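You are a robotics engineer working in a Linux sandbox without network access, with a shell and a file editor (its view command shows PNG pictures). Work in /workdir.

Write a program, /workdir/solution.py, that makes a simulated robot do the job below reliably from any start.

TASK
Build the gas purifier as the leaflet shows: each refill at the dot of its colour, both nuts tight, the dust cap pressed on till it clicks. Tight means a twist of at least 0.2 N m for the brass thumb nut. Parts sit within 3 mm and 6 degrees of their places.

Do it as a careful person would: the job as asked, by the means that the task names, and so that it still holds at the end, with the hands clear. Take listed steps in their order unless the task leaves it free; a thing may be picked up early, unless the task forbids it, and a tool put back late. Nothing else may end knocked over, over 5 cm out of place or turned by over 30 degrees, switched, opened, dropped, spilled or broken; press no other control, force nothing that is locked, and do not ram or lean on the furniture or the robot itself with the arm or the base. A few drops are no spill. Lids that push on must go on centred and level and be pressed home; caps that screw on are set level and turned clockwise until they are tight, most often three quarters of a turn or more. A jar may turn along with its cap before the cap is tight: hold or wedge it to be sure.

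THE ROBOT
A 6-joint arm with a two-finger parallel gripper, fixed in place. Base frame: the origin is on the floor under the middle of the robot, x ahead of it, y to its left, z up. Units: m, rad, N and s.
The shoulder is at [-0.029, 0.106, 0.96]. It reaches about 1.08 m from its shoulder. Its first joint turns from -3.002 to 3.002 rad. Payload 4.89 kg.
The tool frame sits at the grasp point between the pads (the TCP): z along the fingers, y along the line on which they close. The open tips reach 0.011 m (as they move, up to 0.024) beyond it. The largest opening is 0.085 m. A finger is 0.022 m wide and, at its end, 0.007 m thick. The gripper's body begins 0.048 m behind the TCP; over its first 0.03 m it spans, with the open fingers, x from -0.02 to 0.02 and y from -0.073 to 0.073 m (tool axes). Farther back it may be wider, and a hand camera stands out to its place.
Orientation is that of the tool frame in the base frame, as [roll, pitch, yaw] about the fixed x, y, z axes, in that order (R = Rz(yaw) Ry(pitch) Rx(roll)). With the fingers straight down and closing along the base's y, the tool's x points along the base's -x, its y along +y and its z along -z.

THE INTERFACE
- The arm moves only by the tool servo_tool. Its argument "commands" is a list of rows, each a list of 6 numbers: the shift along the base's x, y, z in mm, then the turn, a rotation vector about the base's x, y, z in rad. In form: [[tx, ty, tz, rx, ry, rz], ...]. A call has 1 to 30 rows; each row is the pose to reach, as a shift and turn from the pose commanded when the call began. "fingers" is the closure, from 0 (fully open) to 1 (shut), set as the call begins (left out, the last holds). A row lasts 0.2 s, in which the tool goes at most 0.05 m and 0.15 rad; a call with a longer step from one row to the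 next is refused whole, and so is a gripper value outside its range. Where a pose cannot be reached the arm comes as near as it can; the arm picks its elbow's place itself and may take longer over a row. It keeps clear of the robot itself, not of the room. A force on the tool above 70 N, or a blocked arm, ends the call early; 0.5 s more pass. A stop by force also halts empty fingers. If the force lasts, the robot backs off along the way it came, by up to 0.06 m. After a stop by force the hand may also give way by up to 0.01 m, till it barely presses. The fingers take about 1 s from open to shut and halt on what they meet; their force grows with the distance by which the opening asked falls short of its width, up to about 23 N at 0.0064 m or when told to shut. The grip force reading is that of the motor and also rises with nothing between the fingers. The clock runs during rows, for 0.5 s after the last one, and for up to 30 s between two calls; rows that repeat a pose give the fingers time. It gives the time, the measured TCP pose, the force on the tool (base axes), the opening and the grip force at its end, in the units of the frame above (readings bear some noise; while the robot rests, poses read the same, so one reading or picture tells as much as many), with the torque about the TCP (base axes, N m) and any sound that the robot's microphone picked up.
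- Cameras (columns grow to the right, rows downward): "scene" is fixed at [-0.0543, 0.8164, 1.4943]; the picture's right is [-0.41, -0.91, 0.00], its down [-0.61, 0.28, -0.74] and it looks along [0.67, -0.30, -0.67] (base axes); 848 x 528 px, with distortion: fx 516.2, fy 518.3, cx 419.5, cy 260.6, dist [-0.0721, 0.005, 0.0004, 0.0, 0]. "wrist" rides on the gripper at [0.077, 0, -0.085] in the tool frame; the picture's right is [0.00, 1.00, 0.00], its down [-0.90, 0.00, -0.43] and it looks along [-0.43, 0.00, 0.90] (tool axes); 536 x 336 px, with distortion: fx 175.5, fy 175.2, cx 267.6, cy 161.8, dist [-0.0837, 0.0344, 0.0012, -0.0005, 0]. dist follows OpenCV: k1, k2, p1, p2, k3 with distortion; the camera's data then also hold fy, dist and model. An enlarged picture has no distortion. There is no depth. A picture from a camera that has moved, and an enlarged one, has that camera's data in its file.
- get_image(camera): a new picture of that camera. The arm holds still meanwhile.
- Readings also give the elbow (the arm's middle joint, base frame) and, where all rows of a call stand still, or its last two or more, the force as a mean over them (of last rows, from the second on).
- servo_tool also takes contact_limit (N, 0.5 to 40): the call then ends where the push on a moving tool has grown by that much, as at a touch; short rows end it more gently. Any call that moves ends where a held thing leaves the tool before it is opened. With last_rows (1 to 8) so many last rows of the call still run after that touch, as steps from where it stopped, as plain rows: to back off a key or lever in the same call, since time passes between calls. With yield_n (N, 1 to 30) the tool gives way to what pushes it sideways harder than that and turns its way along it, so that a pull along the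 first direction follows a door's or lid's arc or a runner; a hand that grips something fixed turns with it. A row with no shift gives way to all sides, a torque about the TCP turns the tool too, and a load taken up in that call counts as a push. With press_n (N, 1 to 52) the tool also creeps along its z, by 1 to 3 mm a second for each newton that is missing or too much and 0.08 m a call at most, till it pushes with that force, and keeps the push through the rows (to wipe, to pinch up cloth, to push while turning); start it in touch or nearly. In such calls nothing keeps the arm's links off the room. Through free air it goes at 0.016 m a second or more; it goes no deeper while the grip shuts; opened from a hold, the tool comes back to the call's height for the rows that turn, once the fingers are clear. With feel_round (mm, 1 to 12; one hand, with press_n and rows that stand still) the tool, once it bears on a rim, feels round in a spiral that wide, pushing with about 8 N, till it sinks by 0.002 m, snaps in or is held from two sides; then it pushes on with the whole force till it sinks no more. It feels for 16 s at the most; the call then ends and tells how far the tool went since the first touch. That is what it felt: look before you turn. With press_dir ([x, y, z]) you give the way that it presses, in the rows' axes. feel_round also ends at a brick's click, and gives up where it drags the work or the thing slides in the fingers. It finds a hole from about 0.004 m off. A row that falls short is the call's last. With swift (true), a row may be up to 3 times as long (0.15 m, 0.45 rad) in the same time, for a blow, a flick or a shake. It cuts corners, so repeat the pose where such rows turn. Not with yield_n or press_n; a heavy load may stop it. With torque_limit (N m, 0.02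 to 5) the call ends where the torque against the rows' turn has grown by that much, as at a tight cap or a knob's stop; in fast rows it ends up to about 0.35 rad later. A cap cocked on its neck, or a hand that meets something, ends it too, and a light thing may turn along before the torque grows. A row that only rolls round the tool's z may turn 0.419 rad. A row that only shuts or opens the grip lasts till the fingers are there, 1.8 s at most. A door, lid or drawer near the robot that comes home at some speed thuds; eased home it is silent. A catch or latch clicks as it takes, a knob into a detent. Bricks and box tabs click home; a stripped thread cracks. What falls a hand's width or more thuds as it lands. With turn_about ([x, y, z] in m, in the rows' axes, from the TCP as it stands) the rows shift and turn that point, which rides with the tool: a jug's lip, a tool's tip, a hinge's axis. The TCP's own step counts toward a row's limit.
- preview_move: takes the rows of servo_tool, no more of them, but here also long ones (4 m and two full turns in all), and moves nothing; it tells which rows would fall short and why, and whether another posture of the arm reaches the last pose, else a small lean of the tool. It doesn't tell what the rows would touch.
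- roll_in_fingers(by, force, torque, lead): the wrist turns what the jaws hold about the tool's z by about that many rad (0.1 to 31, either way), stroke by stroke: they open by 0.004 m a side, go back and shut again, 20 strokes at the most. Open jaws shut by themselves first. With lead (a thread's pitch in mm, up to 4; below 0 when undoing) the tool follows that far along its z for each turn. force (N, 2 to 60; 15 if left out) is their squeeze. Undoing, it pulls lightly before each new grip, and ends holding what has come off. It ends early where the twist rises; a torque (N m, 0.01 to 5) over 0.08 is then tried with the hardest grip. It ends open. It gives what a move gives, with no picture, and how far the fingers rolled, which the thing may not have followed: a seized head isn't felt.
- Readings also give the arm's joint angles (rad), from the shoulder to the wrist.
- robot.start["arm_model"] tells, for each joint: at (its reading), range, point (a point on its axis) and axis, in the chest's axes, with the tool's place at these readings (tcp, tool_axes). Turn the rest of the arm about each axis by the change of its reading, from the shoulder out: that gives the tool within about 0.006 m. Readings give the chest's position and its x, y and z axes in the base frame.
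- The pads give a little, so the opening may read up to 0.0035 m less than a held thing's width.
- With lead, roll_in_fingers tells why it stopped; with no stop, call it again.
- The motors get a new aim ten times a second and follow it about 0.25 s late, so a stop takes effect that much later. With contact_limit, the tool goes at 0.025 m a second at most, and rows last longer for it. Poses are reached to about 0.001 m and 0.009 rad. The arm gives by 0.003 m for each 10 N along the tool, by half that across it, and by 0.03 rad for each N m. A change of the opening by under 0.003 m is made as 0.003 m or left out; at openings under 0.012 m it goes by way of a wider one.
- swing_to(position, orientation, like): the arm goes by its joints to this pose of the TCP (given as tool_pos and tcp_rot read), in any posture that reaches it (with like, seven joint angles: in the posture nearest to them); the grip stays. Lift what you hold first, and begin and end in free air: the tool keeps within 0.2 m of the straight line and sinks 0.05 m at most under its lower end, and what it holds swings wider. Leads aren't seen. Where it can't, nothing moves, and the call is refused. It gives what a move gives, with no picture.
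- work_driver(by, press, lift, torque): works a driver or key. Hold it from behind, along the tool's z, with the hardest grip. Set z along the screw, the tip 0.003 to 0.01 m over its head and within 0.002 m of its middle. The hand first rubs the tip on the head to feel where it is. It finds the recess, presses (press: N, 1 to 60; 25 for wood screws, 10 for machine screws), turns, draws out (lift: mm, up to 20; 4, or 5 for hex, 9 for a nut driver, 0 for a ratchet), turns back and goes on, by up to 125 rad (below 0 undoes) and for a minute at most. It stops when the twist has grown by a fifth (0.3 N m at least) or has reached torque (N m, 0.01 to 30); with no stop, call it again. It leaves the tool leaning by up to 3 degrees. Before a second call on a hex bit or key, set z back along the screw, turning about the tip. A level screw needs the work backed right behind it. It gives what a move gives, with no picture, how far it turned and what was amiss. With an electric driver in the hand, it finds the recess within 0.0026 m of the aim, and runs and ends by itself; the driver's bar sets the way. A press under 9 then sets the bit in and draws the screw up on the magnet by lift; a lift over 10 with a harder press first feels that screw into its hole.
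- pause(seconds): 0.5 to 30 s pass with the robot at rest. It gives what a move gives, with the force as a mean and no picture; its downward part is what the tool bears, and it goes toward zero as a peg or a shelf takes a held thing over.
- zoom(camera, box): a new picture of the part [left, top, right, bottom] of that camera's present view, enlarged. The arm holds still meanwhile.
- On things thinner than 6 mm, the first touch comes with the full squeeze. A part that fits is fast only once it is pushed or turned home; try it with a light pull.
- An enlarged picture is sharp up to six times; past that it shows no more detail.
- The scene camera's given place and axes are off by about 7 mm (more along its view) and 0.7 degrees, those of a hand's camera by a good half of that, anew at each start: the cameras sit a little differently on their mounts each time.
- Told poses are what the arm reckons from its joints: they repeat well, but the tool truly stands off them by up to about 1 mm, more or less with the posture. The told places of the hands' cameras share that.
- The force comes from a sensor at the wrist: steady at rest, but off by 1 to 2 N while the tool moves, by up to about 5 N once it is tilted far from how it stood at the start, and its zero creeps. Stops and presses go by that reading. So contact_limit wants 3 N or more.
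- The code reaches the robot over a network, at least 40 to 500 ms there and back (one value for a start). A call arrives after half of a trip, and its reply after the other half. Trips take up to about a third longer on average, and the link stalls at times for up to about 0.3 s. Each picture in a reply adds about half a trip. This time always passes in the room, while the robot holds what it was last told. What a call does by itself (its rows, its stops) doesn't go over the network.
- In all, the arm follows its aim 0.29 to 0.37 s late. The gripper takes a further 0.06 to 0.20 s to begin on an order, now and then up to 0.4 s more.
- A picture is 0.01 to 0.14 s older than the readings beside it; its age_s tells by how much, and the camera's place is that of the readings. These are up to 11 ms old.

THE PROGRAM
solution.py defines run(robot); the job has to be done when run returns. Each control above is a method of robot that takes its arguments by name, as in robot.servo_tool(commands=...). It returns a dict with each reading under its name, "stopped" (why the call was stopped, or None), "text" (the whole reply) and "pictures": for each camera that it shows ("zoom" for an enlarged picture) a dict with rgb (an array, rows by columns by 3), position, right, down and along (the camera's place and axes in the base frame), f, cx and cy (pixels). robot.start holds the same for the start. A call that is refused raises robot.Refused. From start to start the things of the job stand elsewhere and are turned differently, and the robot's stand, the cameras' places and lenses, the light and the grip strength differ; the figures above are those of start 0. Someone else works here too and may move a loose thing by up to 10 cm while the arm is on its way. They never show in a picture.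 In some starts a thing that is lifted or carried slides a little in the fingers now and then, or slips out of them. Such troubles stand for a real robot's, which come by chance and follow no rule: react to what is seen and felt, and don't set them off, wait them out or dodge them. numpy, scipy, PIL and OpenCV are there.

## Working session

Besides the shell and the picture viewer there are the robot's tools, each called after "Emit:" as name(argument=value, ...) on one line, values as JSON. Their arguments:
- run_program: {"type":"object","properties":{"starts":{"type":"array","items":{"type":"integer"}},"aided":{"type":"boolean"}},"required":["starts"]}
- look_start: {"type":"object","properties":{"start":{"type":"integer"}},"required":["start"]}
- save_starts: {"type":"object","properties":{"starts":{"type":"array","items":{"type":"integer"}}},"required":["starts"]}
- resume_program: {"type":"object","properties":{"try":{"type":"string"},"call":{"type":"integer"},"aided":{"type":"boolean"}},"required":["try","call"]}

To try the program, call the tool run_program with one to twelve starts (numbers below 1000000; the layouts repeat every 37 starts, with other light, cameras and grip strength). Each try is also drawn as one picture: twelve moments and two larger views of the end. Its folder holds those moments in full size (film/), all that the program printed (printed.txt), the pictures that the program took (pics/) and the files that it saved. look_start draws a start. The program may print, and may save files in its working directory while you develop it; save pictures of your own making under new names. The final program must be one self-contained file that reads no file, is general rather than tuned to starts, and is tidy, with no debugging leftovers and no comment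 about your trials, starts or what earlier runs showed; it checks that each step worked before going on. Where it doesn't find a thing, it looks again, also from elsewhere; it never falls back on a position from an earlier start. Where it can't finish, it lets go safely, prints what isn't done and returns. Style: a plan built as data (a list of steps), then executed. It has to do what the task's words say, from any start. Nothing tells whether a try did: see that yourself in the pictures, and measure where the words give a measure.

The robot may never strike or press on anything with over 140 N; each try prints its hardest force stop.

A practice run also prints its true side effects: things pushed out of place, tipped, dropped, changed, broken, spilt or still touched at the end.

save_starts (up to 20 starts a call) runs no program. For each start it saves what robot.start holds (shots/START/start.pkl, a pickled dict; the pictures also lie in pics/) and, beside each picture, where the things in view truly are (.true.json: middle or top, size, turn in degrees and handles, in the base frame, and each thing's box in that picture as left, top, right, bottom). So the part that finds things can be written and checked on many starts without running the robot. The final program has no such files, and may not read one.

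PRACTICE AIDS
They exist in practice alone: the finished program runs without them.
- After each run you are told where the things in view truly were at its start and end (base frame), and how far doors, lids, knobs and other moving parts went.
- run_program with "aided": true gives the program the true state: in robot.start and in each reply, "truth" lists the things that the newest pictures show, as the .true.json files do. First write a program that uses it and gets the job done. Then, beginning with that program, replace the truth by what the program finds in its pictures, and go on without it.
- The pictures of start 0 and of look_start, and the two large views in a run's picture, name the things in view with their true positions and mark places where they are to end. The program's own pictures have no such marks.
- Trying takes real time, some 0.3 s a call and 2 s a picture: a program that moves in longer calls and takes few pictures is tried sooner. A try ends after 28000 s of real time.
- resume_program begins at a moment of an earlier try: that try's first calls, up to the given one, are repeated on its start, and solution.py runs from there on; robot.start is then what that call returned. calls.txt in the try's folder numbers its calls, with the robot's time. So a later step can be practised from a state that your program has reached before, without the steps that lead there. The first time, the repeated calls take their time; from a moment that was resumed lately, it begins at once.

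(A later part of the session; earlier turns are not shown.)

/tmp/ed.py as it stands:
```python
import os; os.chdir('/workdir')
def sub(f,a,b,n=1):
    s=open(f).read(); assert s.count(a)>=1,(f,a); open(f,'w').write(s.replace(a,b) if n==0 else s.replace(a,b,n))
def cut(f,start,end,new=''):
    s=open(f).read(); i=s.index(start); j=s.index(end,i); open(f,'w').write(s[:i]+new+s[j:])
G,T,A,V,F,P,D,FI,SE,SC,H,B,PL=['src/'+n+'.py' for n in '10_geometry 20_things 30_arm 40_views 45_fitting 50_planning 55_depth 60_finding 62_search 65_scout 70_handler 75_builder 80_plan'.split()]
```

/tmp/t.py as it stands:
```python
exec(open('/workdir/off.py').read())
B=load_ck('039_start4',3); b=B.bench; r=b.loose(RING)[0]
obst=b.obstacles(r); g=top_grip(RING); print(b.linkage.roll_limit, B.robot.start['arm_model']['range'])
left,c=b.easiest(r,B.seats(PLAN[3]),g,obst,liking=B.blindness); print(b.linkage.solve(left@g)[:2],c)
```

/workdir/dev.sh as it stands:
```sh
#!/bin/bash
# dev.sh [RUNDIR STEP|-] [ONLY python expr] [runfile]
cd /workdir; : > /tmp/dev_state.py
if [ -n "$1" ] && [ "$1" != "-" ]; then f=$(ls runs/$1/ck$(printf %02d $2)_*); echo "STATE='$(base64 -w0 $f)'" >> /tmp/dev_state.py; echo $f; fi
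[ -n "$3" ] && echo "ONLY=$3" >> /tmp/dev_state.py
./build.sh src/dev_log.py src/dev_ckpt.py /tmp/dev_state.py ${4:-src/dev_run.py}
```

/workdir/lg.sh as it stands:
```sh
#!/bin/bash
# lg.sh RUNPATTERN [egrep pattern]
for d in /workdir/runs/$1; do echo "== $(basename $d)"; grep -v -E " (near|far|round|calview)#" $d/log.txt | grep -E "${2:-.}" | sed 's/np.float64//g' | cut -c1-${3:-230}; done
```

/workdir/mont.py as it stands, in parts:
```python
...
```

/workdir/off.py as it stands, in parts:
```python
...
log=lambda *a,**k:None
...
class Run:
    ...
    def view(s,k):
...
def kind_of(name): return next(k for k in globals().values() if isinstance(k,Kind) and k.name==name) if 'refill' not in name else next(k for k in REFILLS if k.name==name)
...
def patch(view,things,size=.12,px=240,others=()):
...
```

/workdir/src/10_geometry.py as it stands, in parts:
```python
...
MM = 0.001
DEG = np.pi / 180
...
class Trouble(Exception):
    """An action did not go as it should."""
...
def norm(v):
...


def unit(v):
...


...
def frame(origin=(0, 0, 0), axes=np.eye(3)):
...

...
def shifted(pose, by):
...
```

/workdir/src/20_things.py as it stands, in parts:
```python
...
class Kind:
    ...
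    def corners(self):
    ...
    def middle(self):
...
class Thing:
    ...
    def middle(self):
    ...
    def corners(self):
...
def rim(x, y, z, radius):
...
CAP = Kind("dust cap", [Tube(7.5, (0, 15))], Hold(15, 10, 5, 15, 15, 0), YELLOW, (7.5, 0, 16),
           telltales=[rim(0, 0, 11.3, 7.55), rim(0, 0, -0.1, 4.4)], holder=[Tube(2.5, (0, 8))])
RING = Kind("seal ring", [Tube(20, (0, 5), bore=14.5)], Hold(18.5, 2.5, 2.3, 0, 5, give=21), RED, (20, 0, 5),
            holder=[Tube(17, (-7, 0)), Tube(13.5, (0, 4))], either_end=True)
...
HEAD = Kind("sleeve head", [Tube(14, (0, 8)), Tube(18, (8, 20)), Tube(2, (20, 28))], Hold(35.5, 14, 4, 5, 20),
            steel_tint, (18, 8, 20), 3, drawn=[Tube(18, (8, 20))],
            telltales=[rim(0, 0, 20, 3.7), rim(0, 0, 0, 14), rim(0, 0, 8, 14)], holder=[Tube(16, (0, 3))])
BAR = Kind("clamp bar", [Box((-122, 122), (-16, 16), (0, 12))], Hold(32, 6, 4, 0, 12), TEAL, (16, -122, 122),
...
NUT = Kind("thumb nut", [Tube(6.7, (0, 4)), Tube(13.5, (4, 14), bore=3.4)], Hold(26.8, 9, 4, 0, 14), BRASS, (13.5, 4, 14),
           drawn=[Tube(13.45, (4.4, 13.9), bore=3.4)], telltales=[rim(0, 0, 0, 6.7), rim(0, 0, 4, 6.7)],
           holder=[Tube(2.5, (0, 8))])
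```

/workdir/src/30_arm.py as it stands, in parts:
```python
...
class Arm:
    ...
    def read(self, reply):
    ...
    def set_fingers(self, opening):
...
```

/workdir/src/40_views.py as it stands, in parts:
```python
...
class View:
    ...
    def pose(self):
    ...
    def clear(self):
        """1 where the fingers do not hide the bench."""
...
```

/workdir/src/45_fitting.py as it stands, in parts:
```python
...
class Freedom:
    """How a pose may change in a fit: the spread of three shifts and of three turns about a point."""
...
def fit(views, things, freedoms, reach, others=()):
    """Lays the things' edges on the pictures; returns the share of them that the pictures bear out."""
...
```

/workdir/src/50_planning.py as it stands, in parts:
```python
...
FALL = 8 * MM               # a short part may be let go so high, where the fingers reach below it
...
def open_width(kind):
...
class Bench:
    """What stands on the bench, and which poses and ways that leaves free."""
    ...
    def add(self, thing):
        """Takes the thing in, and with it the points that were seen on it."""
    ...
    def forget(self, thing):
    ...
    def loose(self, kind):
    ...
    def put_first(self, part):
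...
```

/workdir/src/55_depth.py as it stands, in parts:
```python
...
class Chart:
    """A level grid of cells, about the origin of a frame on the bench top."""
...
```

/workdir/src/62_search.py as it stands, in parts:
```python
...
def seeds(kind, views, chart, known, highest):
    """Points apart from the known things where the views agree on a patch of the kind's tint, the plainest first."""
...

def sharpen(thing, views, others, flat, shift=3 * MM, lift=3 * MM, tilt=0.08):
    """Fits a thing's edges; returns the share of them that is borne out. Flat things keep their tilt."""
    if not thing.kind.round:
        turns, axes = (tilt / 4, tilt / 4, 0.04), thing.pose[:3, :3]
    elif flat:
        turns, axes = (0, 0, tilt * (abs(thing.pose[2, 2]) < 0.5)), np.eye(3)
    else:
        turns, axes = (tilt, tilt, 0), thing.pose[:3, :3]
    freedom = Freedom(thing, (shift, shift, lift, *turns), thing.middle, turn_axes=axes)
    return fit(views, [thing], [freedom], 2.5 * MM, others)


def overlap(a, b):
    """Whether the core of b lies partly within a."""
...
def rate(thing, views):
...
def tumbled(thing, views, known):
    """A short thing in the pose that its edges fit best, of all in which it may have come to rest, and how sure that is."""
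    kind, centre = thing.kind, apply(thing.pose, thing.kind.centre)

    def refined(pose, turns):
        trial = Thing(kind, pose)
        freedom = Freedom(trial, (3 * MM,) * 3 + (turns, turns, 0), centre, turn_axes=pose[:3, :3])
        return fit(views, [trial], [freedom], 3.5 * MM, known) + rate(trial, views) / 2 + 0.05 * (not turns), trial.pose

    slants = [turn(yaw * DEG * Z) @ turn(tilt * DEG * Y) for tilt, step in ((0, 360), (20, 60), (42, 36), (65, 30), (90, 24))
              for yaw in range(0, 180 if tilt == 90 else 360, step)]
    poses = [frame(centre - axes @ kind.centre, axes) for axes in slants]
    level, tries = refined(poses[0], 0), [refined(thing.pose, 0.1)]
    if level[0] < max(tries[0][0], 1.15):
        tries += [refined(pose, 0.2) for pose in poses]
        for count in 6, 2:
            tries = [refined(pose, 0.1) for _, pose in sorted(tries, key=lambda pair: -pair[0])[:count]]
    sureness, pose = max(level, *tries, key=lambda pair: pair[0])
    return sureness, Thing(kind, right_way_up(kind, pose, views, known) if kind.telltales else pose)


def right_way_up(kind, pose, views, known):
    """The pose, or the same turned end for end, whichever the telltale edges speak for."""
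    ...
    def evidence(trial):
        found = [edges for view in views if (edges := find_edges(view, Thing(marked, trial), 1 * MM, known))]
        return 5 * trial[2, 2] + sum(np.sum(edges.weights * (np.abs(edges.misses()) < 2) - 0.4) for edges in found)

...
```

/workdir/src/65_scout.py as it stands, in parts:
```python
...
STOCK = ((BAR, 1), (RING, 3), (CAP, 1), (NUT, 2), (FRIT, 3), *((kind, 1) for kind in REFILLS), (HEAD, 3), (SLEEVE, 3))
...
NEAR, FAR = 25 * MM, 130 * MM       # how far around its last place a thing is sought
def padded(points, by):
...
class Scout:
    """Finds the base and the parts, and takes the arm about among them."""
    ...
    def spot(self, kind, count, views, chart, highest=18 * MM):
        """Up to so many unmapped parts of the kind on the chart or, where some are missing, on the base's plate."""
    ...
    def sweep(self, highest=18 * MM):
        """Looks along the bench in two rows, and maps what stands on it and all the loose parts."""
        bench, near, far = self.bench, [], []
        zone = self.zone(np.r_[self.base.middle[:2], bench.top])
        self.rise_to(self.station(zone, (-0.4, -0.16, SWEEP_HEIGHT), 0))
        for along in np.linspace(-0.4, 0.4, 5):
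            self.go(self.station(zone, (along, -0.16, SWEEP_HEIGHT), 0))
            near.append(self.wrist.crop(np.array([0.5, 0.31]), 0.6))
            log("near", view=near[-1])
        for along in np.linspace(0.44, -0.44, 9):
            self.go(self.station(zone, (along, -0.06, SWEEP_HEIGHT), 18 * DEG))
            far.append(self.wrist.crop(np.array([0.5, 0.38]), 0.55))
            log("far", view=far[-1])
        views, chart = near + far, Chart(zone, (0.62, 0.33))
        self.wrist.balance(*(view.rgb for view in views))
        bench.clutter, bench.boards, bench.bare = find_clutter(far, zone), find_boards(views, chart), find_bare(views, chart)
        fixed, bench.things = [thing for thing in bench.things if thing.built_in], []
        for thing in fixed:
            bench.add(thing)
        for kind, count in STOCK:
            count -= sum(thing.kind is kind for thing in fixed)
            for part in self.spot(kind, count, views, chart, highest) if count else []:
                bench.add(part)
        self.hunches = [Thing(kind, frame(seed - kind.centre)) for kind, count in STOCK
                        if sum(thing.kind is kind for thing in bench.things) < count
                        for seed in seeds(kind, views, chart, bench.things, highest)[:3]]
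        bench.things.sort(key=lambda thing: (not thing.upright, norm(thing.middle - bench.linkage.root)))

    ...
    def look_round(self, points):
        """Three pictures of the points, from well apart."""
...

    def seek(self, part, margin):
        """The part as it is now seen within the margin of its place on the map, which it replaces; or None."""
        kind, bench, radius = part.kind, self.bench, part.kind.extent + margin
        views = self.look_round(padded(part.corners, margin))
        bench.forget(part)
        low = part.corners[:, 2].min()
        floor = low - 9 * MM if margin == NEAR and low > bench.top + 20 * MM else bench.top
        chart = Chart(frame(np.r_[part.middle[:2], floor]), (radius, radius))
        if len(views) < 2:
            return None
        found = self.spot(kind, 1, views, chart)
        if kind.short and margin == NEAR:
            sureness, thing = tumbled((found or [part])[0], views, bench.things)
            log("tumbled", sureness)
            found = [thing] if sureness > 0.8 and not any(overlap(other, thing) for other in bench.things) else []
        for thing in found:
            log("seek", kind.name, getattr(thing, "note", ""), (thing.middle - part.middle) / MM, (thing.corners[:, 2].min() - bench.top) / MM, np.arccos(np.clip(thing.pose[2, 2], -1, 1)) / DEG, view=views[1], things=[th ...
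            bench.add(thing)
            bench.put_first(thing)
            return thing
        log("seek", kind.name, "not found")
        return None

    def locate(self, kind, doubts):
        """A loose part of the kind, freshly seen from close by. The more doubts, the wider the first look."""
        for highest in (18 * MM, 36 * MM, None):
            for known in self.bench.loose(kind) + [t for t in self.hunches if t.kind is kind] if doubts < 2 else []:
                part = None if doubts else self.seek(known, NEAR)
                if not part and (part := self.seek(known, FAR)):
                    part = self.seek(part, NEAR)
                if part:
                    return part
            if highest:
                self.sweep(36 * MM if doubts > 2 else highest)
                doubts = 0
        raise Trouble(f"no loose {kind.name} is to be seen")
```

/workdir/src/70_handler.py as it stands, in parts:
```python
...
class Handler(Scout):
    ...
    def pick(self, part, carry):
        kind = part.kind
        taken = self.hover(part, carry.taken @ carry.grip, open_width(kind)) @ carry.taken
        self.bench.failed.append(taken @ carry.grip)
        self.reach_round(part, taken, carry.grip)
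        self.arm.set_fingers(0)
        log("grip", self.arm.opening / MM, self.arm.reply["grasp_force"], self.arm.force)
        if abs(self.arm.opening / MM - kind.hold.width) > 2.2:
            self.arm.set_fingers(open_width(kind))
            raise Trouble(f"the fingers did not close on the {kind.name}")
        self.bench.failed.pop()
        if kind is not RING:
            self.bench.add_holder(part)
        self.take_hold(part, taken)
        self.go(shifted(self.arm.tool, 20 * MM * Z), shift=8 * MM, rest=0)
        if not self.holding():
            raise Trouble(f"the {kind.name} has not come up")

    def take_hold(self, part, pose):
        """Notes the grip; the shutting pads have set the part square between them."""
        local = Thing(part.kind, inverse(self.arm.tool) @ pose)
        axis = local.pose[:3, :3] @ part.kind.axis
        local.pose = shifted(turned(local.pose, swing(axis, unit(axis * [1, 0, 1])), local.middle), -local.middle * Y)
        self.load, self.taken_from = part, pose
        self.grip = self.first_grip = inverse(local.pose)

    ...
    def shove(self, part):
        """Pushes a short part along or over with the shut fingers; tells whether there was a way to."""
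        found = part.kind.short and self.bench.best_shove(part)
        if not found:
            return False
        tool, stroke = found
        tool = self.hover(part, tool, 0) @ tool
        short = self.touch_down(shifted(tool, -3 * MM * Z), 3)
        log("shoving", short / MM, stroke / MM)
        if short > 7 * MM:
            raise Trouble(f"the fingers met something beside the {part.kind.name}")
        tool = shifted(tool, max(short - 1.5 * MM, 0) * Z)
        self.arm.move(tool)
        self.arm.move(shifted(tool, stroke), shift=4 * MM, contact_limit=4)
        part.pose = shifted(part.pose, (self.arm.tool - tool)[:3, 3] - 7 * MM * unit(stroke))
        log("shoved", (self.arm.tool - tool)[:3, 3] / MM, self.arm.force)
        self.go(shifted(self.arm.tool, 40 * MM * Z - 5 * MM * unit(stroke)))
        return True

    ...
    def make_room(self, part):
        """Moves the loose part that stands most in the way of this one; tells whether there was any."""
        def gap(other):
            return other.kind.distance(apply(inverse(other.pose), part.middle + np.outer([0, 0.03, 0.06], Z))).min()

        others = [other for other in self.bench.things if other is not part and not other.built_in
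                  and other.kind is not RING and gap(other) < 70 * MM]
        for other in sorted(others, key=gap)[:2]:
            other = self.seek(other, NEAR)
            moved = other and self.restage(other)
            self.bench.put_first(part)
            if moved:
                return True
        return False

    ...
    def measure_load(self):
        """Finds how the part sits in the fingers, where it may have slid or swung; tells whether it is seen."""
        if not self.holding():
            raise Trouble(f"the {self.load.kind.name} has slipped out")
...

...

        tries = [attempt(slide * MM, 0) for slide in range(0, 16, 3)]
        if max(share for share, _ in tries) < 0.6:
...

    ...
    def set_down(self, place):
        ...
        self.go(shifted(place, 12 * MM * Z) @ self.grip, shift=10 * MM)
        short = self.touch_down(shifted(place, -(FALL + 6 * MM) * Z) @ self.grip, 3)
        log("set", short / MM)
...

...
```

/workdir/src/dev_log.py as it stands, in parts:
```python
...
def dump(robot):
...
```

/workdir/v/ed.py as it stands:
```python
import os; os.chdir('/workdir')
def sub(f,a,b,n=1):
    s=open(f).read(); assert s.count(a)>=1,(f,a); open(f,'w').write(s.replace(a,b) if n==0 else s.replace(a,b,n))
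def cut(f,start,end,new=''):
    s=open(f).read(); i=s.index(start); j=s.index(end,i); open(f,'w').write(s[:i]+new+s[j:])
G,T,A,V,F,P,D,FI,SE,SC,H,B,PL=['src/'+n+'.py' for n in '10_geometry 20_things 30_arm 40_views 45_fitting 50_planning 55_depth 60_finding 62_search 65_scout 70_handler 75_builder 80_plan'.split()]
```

```bash
cd /workdir; cp -r src src_old48; cat > /tmp/e.py <<'EOF'
exec(open('/workdir/v/ed.py').read())
sub(T,"telltales=[rim(0, 0, 11.3, 7.55), rim(0, 0, -0.1, 4.4)]","telltales=[rim(0, 0, 11.3, 7.55)]")
sub(T,"telltales=[rim(0, 0, 20, 3.7), rim(0, 0, 0, 14), rim(0, 0, 8, 14)]","telltales=[rim(0, 0, 20, 3.7), rim(0, 0, 2.7, 14.3), rim(0, 0, 5.3, 14.3)]")
sub(T,"telltales=[rim(0, 0, 0, 6.7), rim(0, 0, 4, 6.7)]","telltales=[rim(0, 0, -0.5, 7), rim(0, 0, 4, 7.2)]")
sub(SE,"< 2) - 0.4)","< 2) - 0.35)")
cut(SC,"    def seek(self, part, margin):","        raise Trouble(f\"no loose",'''    def leads(self, part, margin):
        """Strikes the part from the map and looks around its place; returns the pictures and what in them may be it."""
        kind, bench, radius = part.kind, self.bench, part.kind.extent + margin
        views = self.look_round(padded(part.corners, margin))
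        bench.forget(part)
        if len(views) < 2:
            return views, []
        low = part.corners[:, 2].min()
        floor = low - 9 * MM if margin == NEAR and low > bench.top + 20 * MM else bench.top
        chart = Chart(frame(np.r_[part.middle[:2], floor]), (radius, radius))
        found = self.spot(kind, 1, views, chart)
        if kind.short:      # its tint may be faint
            found += [part] * (margin == NEAR) + hunches(kind, views, chart, bench.things + found)[:2]
        return views, found

    def seek(self, part):
        """The part as it is now seen near its place on the map, which it replaces; or None."""
        views, leads = self.leads(part, NEAR)
        best, least = None, 0.75
        for lead in leads:
            sureness, thing = tumbled(lead, views, self.bench.things) if part.kind.short else (1, lead)
            log("tumbled", sureness, thing.middle / MM)
            if sureness > least and not any(overlap(other, thing) for other in self.bench.things):
                best, least = thing, sureness
            if least > 0.95:
                break
        if best:
            log("seek", part.kind.name, least, (best.middle - part.middle) / MM, (best.corners[:, 2].min() - self.bench.top) / MM, np.arccos(np.clip(best.pose[2, 2], -1, 1)) / DEG, view=views[1], things=[best])
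            self.bench.add(best)
            self.bench.put_first(best)
        log("seek", part.kind.name, "not found", only=not best)
        return best

    def locate(self, kind, doubts):
        """A loose part of the kind, freshly seen from close by. The more doubts, the wider the first look."""
        for highest in (18 * MM, 36 * MM, None):
            for known in self.bench.loose(kind) + [t for t in self.hunches if t.kind is kind] if doubts < 2 else []:
                part = None if doubts else self.seek(known)
                for lead in [] if part else self.leads(known, FAR)[1]:
                    part = part or self.seek(lead)
                if part:
                    return part
            if highest:
                self.sweep(36 * MM if doubts > 2 else highest)
                doubts = 0
''')
sub(SC,'''        self.hunches = [Thing(kind, frame(seed - kind.centre)) for kind, count in STOCK
                        if sum(thing.kind is kind for thing in bench.things) < count
                        for seed in seeds(kind, views, chart, bench.things, highest)[:3]]
''','''        self.hunches = [hunch for kind, count in STOCK if sum(thing.kind is kind for thing in bench.things) < count
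                        for hunch in hunches(kind, views, chart, bench.things, highest)[:3]]
''')
sub(SE,"def sharpen(",'''def hunches(kind, views, chart, known, highest=18 * MM):
    return [Thing(kind, frame(seed - kind.centre)) for seed in seeds(kind, views, chart, known, highest)]


def sharpen(''')
sub(H,"self.seek(other, NEAR)","self.seek(other)")
sub(H,"range(0, 16, 3)]","range(0, 7 if kind.short else 16, 3)]")
sub(H,"-(FALL + 6 * MM) * Z","-(FALL + 20 * MM) * Z")
EOF
python3 /tmp/e.py; grep -n "seek(" src/*.py; cat off.py; cat v/t.py | head -50
```

```text
src/65_scout.py:213:    def seek(self, part):
src/65_scout.py:235:                part = None if doubts else self.seek(known)
src/65_scout.py:237:                    part = part or self.seek(lead)
src/70_handler.py:160:            other = self.seek(other)
import glob,pickle,sys,time,json
for f in sorted(glob.glob('/workdir/src/[1-8]*.py')): exec(compile(open(f).read(),f,'exec'))
from mont import mont
log=lambda *a,**k:None
class FakeRobot:
    def __init__(s,start): s.start=start
class Run:
    def __init__(s,d):
        d=glob.glob(f'/workdir/runs/{d}')[0] if not d.startswith('/') else d
        s.d=d; s.n=int(d.split('start')[1]); s.D=D=pickle.load(open(d+'/log.pkl','rb')); s.arm=Arm(FakeRobot(D['start']))
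        s.C={k:Camera(s.arm,k) for k in ('wrist','scene')}; s.W=s.C['wrist']; s.files=sorted(glob.glob(d+'/pics/*_zoom.png'),key=lambda f:int(f.split('/')[-1].split('_')[0])); s.log=D['log']; s.cache={}; s.files=s.files[len(s.files)-len(D['views']):]
        for e in s.log:
            if e['tag']=='cal': s.W.pose=e['cam']; s.base=Thing(BASE,e['things'][0][1])
        first=[e for e in s.log if e['tag']=='first']
        if first: s.W.balance(s.view(first[0]['view']).rgb)
        if 'white' in D: s.W.white=D['white']
    def view(s,k):
        if k not in s.cache:
            e=s.D['views'][k]; s.cache[k]=View(s.C[e['name']],dict(e,rgb=cv2.imread(s.files[k])[...,::-1].copy()),e['tool'],e['opening'])
        return s.cache[k]
    def views(s,*tags): return [s.view(e['view']) for e in s.log if e['tag'] in tags]
    @property
    def truth(s):
        J=json.load(open(glob.glob(f'/workdir/shots/{s.n%37}/**/*scene.true.json',recursive=True)[0])); return J if isinstance(J,list) else J['things']
    @property
    def zone(s):
        c=s.base.middle; c[2]=s.base.pose[2,3]; out=unit((c-s.arm.linkage.root)*[1,1,0]); return frame(c,axes_from(np.cross(out,Z),Z))
def kind_of(name): return next(k for k in globals().values() if isinstance(k,Kind) and k.name==name) if 'refill' not in name else next(k for k in REFILLS if k.name==name)
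def draw(view,things,k=1,others=()):
    im=cv2.resize(view.rgb[...,::-1],None,fx=k,fy=k,interpolation=cv2.INTER_CUBIC).copy()
    for t in things:
        p,_=open_edges(view,t,others)
        for u in view.project(apply(t.pose,p)): cv2.circle(im,tuple(np.rint((u+.5)*k-.5).astype(int).tolist()),0 if k<2 else 1,(255,0,255),-1)
    return im
class Old(Run):
    def __init__(s,d):
        s.d=d; s.n=int(d.split('start')[1]); D=pickle.load(open(d+'/log.pkl','rb')); s.arm=Arm(FakeRobot(pickle.load(open(f'shots/{s.n}/start.pkl','rb'))))
        s.C={k:Camera(s.arm,k) for k in ('wrist','scene')}; s.W=s.C['wrist']; s.files=sorted(glob.glob(d+'/pics/*_zoom.png')); s.cache={}
        s.D=dict(views=D['log']); s.log=[dict(tag={'survey':'near'}.get(e['tag'],e['tag']),view=k) for k,e in enumerate(D['log'])]
        s.W.pose,_,bp=pickle.load(open('v/cal.pkl','rb'))[d.replace('/workdir/','')]; s.base=Thing(BASE,shifted(bp,-.001*Z)); s.W.balance(*[v.rgb for v in s.views('near')])
OLD=sorted(glob.glob('runs/00[78]_*'),key=lambda d:int(d.split('start')[1]))
def runs(*pats):
    for p in pats:
        for d in (OLD if p=='old' else sorted(glob.glob('/workdir/runs/'+p))):
            R=Old(d) if '/007_' in d or '/008_' in d else Run(d)
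            R.W.balance(*[v.rgb for v in R.views('near','far')]); yield R
def patch(view,things,size=.12,px=240,others=()):
    c=view.project(things[0].middle); k=px/(size*view.scale(things[0].middle)); A=np.array([[k,0,px/2-k*c[0]],[0,k,px/2-k*c[1]]])
    im=cv2.warpAffine(view.rgb[...,::-1],A,(px,px),flags=cv2.INTER_CUBIC)
    for t in things:
        p,_=open_edges(view,t,others)
        for u in view.project(apply(t.pose,p)): cv2.circle(im,tuple(np.rint((u-c)*k+px/2).astype(int).tolist()),0,(255,0,255),-1)
    return im
def load_ck(run,k):
    import base64
    g=globals(); 
    if 'restore' not in g:
        g.setdefault('log',lambda *a,**k:None); exec(open('/workdir/src/dev_ckpt.py').read(),g)
    f=glob.glob(f'/workdir/runs/{run}/ck{k:02d}_*')[0]
    class R0: Refused=Exception
    return restore(R0(),base64.b64encode(open(f,'rb').read()))[0]
import os; os.chdir('/workdir')
exec(open('off.py').read())
TT={CAP:[[rim(0,0,11.3,7.55)],[rim(0,0,-.1,4.4)],[rim(0,0,16,6.2)]],NUT:[[rim(0,0,0,6.7)],[rim(0,0,4,6.7)],[rim(0,0,-.5,7)],[rim(0,0,4,7.2)]],HEAD:[[rim(0,0,20,3.7)],[rim(0,0,2.7,14.3)],[rim(0,0,5.3,14.3)]]}
for d in sys.argv[1:]:
  for dd in sorted(glob.glob('runs/'+d)):
    R=Run(dd[5:]); seen=set()
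    for e in R.log:
        if e['tag']=='seek' and e['things'][0][0] in('dust cap','thumb nut','sleeve head'):
            t=Thing(kind_of(e['things'][0][0]),e['things'][0][1]); vs=[R.view(e['view']+d) for d in (-1,0,1)]
            tilt=round(angle_between(Z,t.pose[:3,2])/DEG)
            if tilt<2 and t.kind in seen: continue
            if tilt<2: seen.add(t.kind)
            over=turned(t.pose,turn(np.pi*t.pose[:3,1]),apply(t.pose,t.kind.centre)); s=''
            for pose in t.pose,over:
                for m in TT[t.kind]:
                    F_=[x for v in vs if (x:=find_edges(v,Thing(replace(t.kind,drawn=[],marks=m),pose),1*MM,[]))]
                    n=sum(len(x.weights) for x in F_); c=sum(np.sum(x.weights*(np.abs(x.misses())<2)) for x in F_); s+=' %3d/%-3d'%(c,n)
                s+=' |'
            print(dd[5:8],R.n,e['view'],t.kind.name[:5],'%3d'%tilt,s)
```

```bash
cd /workdir; cat src/dev_x.py src/dev_layout.py; ls runs | tail -12; ./lg.sh '048_start1' 'seek|tumbled|spot|round' 200 | tail -30
```

```text
def force_pose(B,kind,tilt):
    bench=B.bench
    for _ in range(3):
        part=B.locate(kind,0); now=angle_between(Z,part.pose[:3,2])/DEG
        if abs(now-tilt)<30: log('posed',kind.name,now); return
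        goal=90 if abs(now-tilt)>125 else tilt; mid=round((now+goal)/2)
        c=bench.best_carry(part,slant_grips(kind,(mid,mid+10,mid-10)),bench.free_places(part,goal)[::1 if goal==90 else 7])
        log('force',kind.name,now,goal,c and c.cost)
        if not c: return
        B.pick(part,c); B.set_down(c.left)
def hold_and_return(B,step):
    for _ in range(4):
        try:
            B.fetch(step,0); B.go(shifted(B.arm.tool,.1*Z)); B.measure_load(); log('HELD',step.kind.name); B.put_aside(); return
        except Trouble as e: log('TROUBLE',e); B.empty_hand()
def drop_ring(B,step,where,rng):
    bench=B.bench; B.fetch(step,0); ring=B.load; obs=bench.obstacles(ring); h=.012
    if where=='edge':
        t=KDTree(bench.boards[:,:2]); n=np.array([len(x) for x in t.query_ball_point(bench.boards[:,:2],.021)]); P_=bench.boards[(n>24)&(n<34)]
        P_=P_[np.argsort(norm(P_-ring.middle))][:300:10]; spots=[np.r_[p[:2],bench.top+.014] for p in P_]
    elif where=='plate': spots=[apply(B.base.pose,np.array([x,y,34])*MM) for x,y in ((-30,-20),(30,-20),(-30,82),(30,82),(0,82))]
    elif where=='on': spots=[apply(B.base.pose,np.array([x,y,66])*MM) for x,y in ((30,8),(-30,8),(30,60))]
    elif where=='frit': spots=[t.middle+.016*Z+.014*heading(rng.uniform(0,6.3)) for t in bench.loose(FRIT)]
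    elif where=='tall': spots=[t.middle*[1,1,0]+(bench.top+.085)*Z+.034*heading(rng.uniform(0,6.3)) for k in REFILLS for t in bench.loose(k)]
    for s in spots:
        pl,_=bench.easiest(ring,spins(RING,frame(s)),B.grip,obs)
        if pl is not None: break
    log('DROP',where,pl is not None,s/MM)
    if pl is None: return B.put_aside()
    B.travel(pl@B.grip); B.let_go(); ring.pose=shifted(ring.pose,(bench.top+.008-ring.pose[2,3])*Z)
def run(robot):
    import traceback
    B=Builder(Counted(robot,robot.start)); ROBOT[0]=B; rng=np.random.default_rng(1)
    def guarded(f,*a):
        try: f(*a)
        except Trouble as e: log('FAILED',e); B.empty_hand()
    try:
        B.survey(); n=layout(B); log('layout',n)
        if n in (1,5):
            if n==5: guarded(force_pose,B,CAP,180)
            else: guarded(force_pose,B,CAP,90)
            log('STEP',0); guarded(B.carry_out,PLAN[0])
            if n==5: guarded(force_pose,B,NUT,180)
            else: B.bench.put_first(min(B.bench.loose(NUT),key=lambda t:abs(t.pose[2,2])))
            log('STEP',17); hold_and_return(B,PLAN[17])
            if n==1:
                guarded(force_pose,B,HEAD,153); log('STEP',13); hold_and_return(B,PLAN[13])
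            guarded(force_pose,B,FRIT,90); log('STEP',4); guarded(B.carry_out,PLAN[4])
        else:
            for k,where in zip((1,2,3),('edge','plate','tall') if n==7 else ('frit','on','edge')):
                guarded(drop_ring,B,PLAN[k],where,rng); log('STEP',k); guarded(B.carry_out,PLAN[k])
    except Exception as e:
        traceback.print_exc(); log('ERROR',repr(e))
    B.withdraw(); dump(B.robot)
BASES={0: [0.662, 0.518], 1: [0.61, 0.444], 2: [0.656, 0.51], 3: [0.536, 0.47], 4: [0.52, 0.537], 5: [0.472, 0.536], 6: [0.551, 0.553], 7: [0.534, 0.521], 8: [0.583, 0.506], 9: [0.602, 0.531], 10: [0.475, 0.538], 11: [0.464, 0.527], 12: [0.611, -0.119], 13: [0.465, 0.466], 14: [0.622, 0.541], 15: [0.543, 0.381], 16: [0.62, 0.51], 17: [0.546, 0.479], 18: [0.546, 0.534], 19: [0.666, 0.464], 20: [0.601, 0.468], 21: [0.574, 0.488], 22: [0.499, 0.502], 23: [0.578, 0.427], 24: [0.494, 0.573], 25: [0.539, 0.53], 26: [0.534, 0.463], 27: [0.649, 0.503], 28: [0.594, 0.452], 29: [0.584, 0.469], 30: [0.667, 0.456], 31: [0.461, 0.466], 32: [0.544, 0.518], 33: [0.504, 0.561], 34: [0.539, 0.523], 35: [0.591, 0.535], 36: [0.546, 0.474]}
def layout(B): return min(BASES,key=lambda n:norm(np.array(BASES[n])-B.base.middle[:2]))
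046_start19
046_start26
046_start3
046_start9
047_start14
047_start22
047_start24
047_start4
048_start1
048_start12
048_start5
048_start7
 221.0 seek#43 thumb nut  [-0.61 0.57 0.59] -0.71 90.04
 266.2 spot thumb nut [((1.83), array([453., 445., 757.]), 0)]
 266.2 tumbled 1.37
 266.2 seek#48 thumb nut  [0.09 -0.24 -2.79] 0.71 0.00
 295.5 spot sleeve head [((1.64), array([770., 325., 773.]), 0)]
 295.5 tumbled 1.28
 295.5 seek#54 sleeve head  [-0.20 0.17 -0.09] 9.31 0.00
 336.3 spot sleeve head [((0.91), array([624., 407., 798.]), 90)]
 336.3 tumbled 0.79
 336.3 seek sleeve head not found
 349.1 spot sleeve head []
 349.1 seek sleeve head not found
 361.9 spot sleeve head [((1.47), array([823., 272., 773.]), 0)]
 361.9 tumbled 1.15
 361.9 seek#65 sleeve head  [-0.51 0.14 0.41] 9.50 0.00
 391.6 spot sleeve head [((0.75), array([824., 273., 768.]), 0)]
 391.6 tumbled 0.88
 391.6 seek#69 sleeve head  [-3.85 -0.50 3.56] 7.21 57.21
 436.5 spot frit [((1.64), array([444., 601., 768.]), 0)]
 436.5 tumbled 1.25
 436.5 seek#75 frit  [-0.43 -0.00 -0.22] 13.99 0.00
 471.2 spot frit [((1.62), array([184., 709., 761.]), 90)]
 471.2 tumbled 1.20
 471.2 seek#80 frit  [0.52 -7.11 -5.11] -0.92 86.75
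 480.5 spot frit [((1.66), array([184., 709., 761.]), 90)]
 480.5 tumbled 1.18
 480.5 seek#83 frit  [-0.06 0.10 0.03] -0.92 86.29
 515.6 spot frit [((1.6), array([228., 597., 754.]), 0)]
 515.6 tumbled 1.27
 515.6 seek#88 frit  [-0.02 -0.38 -5.67] 0.13 0.00
```

```bash
cd /workdir; cat > v/t.py <<'EOF'
import os; os.chdir('/workdir')
exec(open('off.py').read())
def log(tag,*a,view=None,things=(),only=True):
    if only: print('  ',tag,*[np.round(x,2) if isinstance(x,(float,np.ndarray)) else x for x in a])
R=Run('048_start1')
e=[e for e in R.log if e['tag']=='round' and e['view']==int(sys.argv[1])][0]
S=Scout.__new__(Scout); S.base=R.base; S.bench=Bench(R.arm.linkage,R.base.pose[2,3]-1*MM); S.bench.things=[Thing(kind_of(n),p) for n,p in e['all']]
heads=[t for t in S.bench.things if t.kind is HEAD]; print([np.round(t.middle/MM) for t in heads])
part=min(heads,key=lambda t:norm(t.middle-[.674,.353,.768]))
if sys.argv[1]=='61': part=Thing(HEAD,frame([.66,.36,.76]))
S.look_round=lambda p:[R.view(int(sys.argv[1])+k) for k in range(3)]
t0=time.time()
if sys.argv[1]=='58':
    b=S.seek(part); print(b and (b.middle,b.pose[2,2]),time.time()-t0)
    pickle.dump([patch(v,[b]) for v in S.look_round(0)],open('/tmp/ims1.pkl','wb'))
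else:
    v,L=S.leads(part,FAR); print([np.round(l.middle/MM) for l in L],time.time()-t0)
    pickle.dump([patch(v[1],[l]) for l in L],open('/tmp/ims2.pkl','wb'))
EOF
cat v/two.sh; v/two.sh v/t.py 58 61 3
```

```text
#!/bin/bash
# two.sh script "args A" "args B" [cols]
cd /workdir; rm -f /tmp/ims*.pkl
(OMP_NUM_THREADS=1 timeout 550 python3 $1 $2 > /tmp/o1 2>&1 & OMP_NUM_THREADS=1 timeout 550 python3 $1 $3 > /tmp/o2 2>&1; wait); cat /tmp/o1 /tmp/o2 | sed 's/np.float64//g'
python3 -c "
import pickle,glob
from mont import mont
L=[i for f in sorted(glob.glob('/tmp/ims*.pkl')) for i in pickle.load(open(f,'rb'))]
if L: mont(L,${4:-7},'v/a.png')"
[array([670., 351., 767.]), array([824., 272., 772.]), array([877., 219., 772.])]
   spot sleeve head [((0.89), array([624., 407., 801.]), 90)]
   ends 2.89 -16.19
   tumbled 0.78 [625.29 406.74 798.89]
   ends 67.44 -27.5
   tumbled 0.79 [673.5  350.66 766.82]
   ends -20.57 9.82
   tumbled 0.57 [673.45 355.34 768.64]
   seek sleeve head 0.79 [ 3.19 -0.37 -0.37] -0.53 89.71
(array([0.67350296, 0.35066422, 0.76681859]), (0.00513337740179472)) 13.339711666107178
[array([824., 272., 772.]), array([877., 219., 772.])]
   spot sleeve head [((0.77), array([673., 351., 774.]), 90)]
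[array([673., 351., 774.])] 0.949185848236084
```

View /workdir/v/a.png

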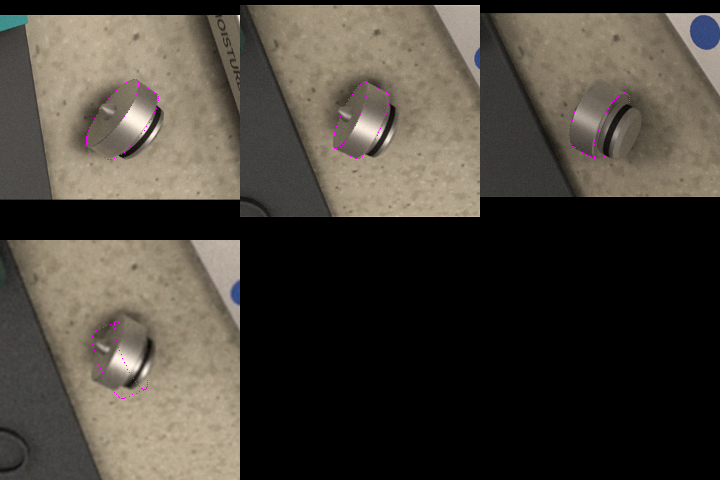

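```bash
cd /workdir; cat > v/t.py <<'EOF'
import os; os.chdir('/workdir')
exec(open('off.py').read())
for d in sys.argv[1:]:
  for dd in sorted(glob.glob('runs/'+d)):
    if not os.path.exists(dd+'/log.pkl'): continue
    R=Run(dd[5:]); out=[]
    for e in R.log:
        if e['tag']=='seek' and kind_of(e['things'][0][0]).short and (e['view']-1) in [x['view'] for x in R.log if x['tag']=='round']:
            t=Thing(kind_of(e['things'][0][0]),e['things'][0][1]); vs=[R.view(e['view']+d) for d in (-1,0,1)]
            known=[Thing(kind_of(n),p) for n,p in e['all']]
            sh=fit(vs,[t],[Freedom(t,(1*MM,)*3+(.02,.02,0),t.middle,turn_axes=t.pose[:3,:3])],3.5*MM,known); r=rate(t,vs)
            out.append((round(sh+min(sh,r)/2,2),round(sh,2),round(float(r),2),t.kind.name[:6],e['view']))
            R.cache.clear()
    print(dd[5:],len(out),sorted(out)[:4])
EOF
v/two.sh v/t.py "048_*" "047_*"
```

```text
048_start1 13 [(0.88, 0.59, 0.77, 'dust c', 35), (0.88, 0.59, 0.84, 'dust c', 30), ((0.9), 0.65, 0.49, 'sleeve', 69), (0.95, 0.63, 0.84, 'dust c', 27)]
048_start12 19 [(0.95, 0.63, 1.0, 'seal r', 105), (0.95, 0.64, 1.0, 'seal r', 109), (0.96, 0.64, 1.0, 'seal r', 120), (1.02, 0.68, 0.89, 'seal r', 124)]
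048_start5 14 [(0.83, 0.55, 0.85, 'thumb ', 58), (0.91, 0.61, 0.93, 'frit', 85), (0.91, 0.61, 0.94, 'frit', 88), (0.93, 0.62, 0.85, 'dust c', 27)]
048_start7 9 [(1.04, 0.69, 1.0, 'seal r', 56), (1.1, 0.73, 0.93, 'seal r', 46), (1.12, 0.75, 1.0, 'seal r', 64), (1.13, 0.75, 1.0, 'seal r', 38)]
047_start14 22 [(1.08, 0.72, 1.0, 'seal r', 109), ((1.09), 0.74, 0.69, 'sleeve', 334), (1.1, 0.73, 0.78, 'sleeve', 326), (1.11, 0.74, 1.0, 'seal r', 34)]
047_start22 18 [(0.91, 0.6, 0.9, 'frit', 88), (0.99, 0.66, 0.98, 'thumb ', 245), (1.03, 0.69, 0.81, 'sleeve', 218), (1.04, 0.69, 0.82, 'sleeve', 192)]
047_start24 10 [(0.96, 0.64, 0.9, 'frit', 93), (1.04, 0.69, 0.93, 'frit', 85), (1.05, 0.7, 0.86, 'frit', 77), (1.06, 0.7, 1.0, 'seal r', 53)]
047_start4 15 [(0.93, 0.62, 0.9, 'frit', 88), (0.93, 0.62, 0.91, 'frit', 80), (0.96, 0.64, 0.88, 'frit', 72), (0.96, 0.64, 0.97, 'thumb ', 198)]
```

```bash
cd /workdir; cat > /tmp/e.py <<'EOF'
exec(open('/workdir/v/ed.py').read())
sub(SE,'''    return sureness, Thing(kind, right_way_up(kind, pose, views, known) if kind.telltales else pose)
''','''    best = Thing(kind, right_way_up(kind, pose, views, known) if kind.telltales else pose)
    return min(sureness, 1.5 * (sureness - rate(best, views) / 2)), best        # tint alone proves nothing
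''')
sub(SC,"best, least = None, 0.75","best, least = None, 0.7")
sub(SC,"if least > 0.95:","if least > 0.85:")
sub(H,'''        if abs(self.arm.opening / MM - kind.hold.width) > 2.2:
''','''        if kind is RING and 36 * MM < self.arm.opening < 42 * MM:
            self.unhook(part, taken)
        if abs(self.arm.opening / MM - kind.hold.width) > 2.2:
''')
sub(H,'''    def take_hold(self, part, pose):''','''    def unhook(self, ring, pose):
        """Takes a ring by its hoop, too lightly to hold what fills its bore, so that it can be put aside."""
        width = self.arm.opening
        self.arm.set_fingers(open_width(RING))
        self.arm.set_fingers(width - 1.5 * MM)
        log("unhook", self.arm.opening / MM, self.arm.reply["grasp_force"])
        self.take_hold(ring, pose)
        raise Trouble("the seal ring is hooked on something")

    def take_hold(self, part, pose):''')
sub(H,'''        part.pose = shifted(part.pose, (self.arm.tool - tool)[:3, 3] - 7 * MM * unit(stroke))
''','''        part.pose = shifted(part.pose, (self.arm.tool - tool)[:3, 3] - 7 * MM * unit(stroke))
        self.bench.failed.clear()
''')
EOF
python3 /tmp/e.py; ./lg.sh '048_start12' 'STEP|DROP|grip|TROUBLE|shov|seek|FAILED|down' 150 | head -70
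```

```text
== 048_start12
  98.5 seek#37 seal ring  [-0.42 0.96 0.43] 15.27 0.00
 121.3 seek#41 seal ring  [9.18 4.91 4.10] 8.44 11.48
 136.6 down 4.24
 139.4 grip 18.40 35.90 [-1.10 0.00 5.10]
 140.7 DROP frit True [581.90 113.48 783.73]
 148.8 STEP 1
 154.9 seek seal ring not found
 165.3 seek seal ring not found
 171.6 seek#51 seal ring  [-0.47 1.25 1.54] 15.54 0.00
 192.9 seek#55 seal ring  [-2.13 2.50 2.94] 7.12 11.61
 205.9 down 4.87
 208.9 grip 18.40 35.90 [0.10 -1.10 2.90]
 321.1 seek#71 seal ring  [-0.63 0.94 1.31] 15.80 0.00
 343.5 seek#75 seal ring  [-4.34 4.68 3.51] 7.92 12.08
 355.4 down 4.82
 358.0 grip 18.80 35.70 [-0.70 -1.20 3.90]
 359.3 DROP on True [636.46 -152.54 818.54]
 367.4 STEP 2
 373.3 seek#79 seal ring  [10.97 17.00 25.56] 26.04 22.98
 386.2 down 5.61
 388.8 grip 18.40 35.20 [0.50 1.30 4.30]
 526.5 seek#105 seal ring  [-0.39 1.47 0.69] 7.55 31.29
 537.5 down 5.44
 540.4 grip 39.60 36.10 [-0.80 -1.90 1.10]
 541.7 FAILED the fingers did not close on the seal ring
 544.5 STEP 3
 550.9 seek#109 seal ring  [0.88 -0.62 0.51] 7.36 31.36
 564.4 down 5.07
 567.4 grip 39.60 35.70 [0.10 -0.40 2.70]
 568.5 TROUBLE the fingers did not close on the seal ring
 577.9 seek#113 seal ring ((1.0), 0.83, False) [1.16 -1.32 0.52] 7.26 32.90
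 583.8 seek#116 seal ring  [0.20 0.04 0.32] 7.77 32.25
 583.8 shove 1.20
 600.0 shoving 0.00 [19.09 -19.09 0.00]
 603.1 shoved [10.53 -10.43 0.62] [0.10 -0.40 -0.40]
 613.4 seek#120 seal ring  [-1.98 1.20 -1.95] 7.00 28.42
 613.4 shove 1.89
 630.9 shoving 0.00 [6.99 -26.08 0.00]
 633.7 shoved [2.64 -11.19 0.21] [0.20 -0.40 -0.50]
 644.5 seek#124 seal ring  [2.79 0.83 -8.17] 7.92 0.00
 644.5 shove 1.20
 655.3 shoving 1.43 [-19.09 -19.09 0.00]
 658.1 shoved [-7.51 -8.28 -0.13] [0.10 -0.40 -0.70]
 667.7 seek#128 seal ring  [-3.03 0.57 0.13] 7.50 0.00
 667.7 shove 1.20
 678.4 shoving 1.78 [-26.08 -6.99 0.00]
 681.1 shoved [-8.62 -3.23 -0.02] [0.00 -0.50 -0.40]
 690.0 seek#132 seal ring  [-1.77 1.52 0.36] 7.55 0.00
 690.0 shove 1.20
 699.8 shoving 1.70 [-23.38 -13.50 0.00]
 702.3 shoved [-5.81 -2.97 -0.25] [0.00 -0.50 -0.60]
 711.6 seek#136 seal ring  [-1.85 -0.13 0.32] 7.30 0.00
 711.6 shove 1.20
 722.1 shoving 1.70 [-26.08 -6.99 0.00]
 724.7 shoved [-7.93 -2.13 0.18] [0.20 -0.60 -0.20]
 733.7 seek#140 seal ring  [-0.46 0.83 -0.09] 7.18 0.00
 733.7 shove 1.20
 743.5 shoving 2.13 [-26.08 -6.99 0.00]
 746.1 shoved [-8.84 -2.45 0.52] [0.00 -0.50 -0.40]
 747.2 TROUBLE there is no room to grip the seal ring
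 810.8 seek#158 seal ring  [-0.15 1.04 -0.53] 7.35 0.00
 810.8 shove inf
 817.6 down 5.07
 820.8 grip 39.20 35.00 [0.20 -0.50 0.30]
 821.9 TROUBLE the fingers did not close on the seal ring
 886.1 seek#176 seal ring  [-0.13 0.89 -0.67] 7.25 0.00
 886.1 shove inf
 894.7 down 4.89
 897.7 grip 38.80 34.80 [0.60 -0.20 0.20]
```

```bash
cd /workdir; cat > strip.py <<'EOF'
import glob,re,ast,sys
src=''.join(open(f).read().strip('\n')+'\n\n\n' for f in sorted(glob.glob('/workdir/src/[1-9]*.py')))
out=[]
for l in src.split('\n'):
    if re.match(r'\s*log\(',l) or re.match(r'\s*(thing\.note|best\.cost) =',l): continue
    out.append(l)
s=re.sub(r'\n{4,}','\n\n\n','\n'.join(out)).strip('\n')+'\n'
s=re.sub(r'^( +)short = (self\.touch_down\(shifted\(place)',r'\1\2',s,flags=re.M)
ast.parse(s); open(sys.argv[1] if sys.argv[1:] else '/workdir/solution.py','w').write(s)
print(len(s.split('\n')),'lines; longest',max(map(len,s.split('\n'))))
EOF
python3 strip.py /tmp/final.py; python3 -m pyflakes /tmp/final.py 2>&1 | head; awk 'length>120' /tmp/final.py | wc -l
echo "ATTEMPTS=5" > /tmp/a.py; cat src/dev_run.py >> /tmp/a.py; ./dev.sh - - "" /tmp/a.py
```

```text
2181 lines; longest 142
python3.13: No module named pyflakes
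14
```

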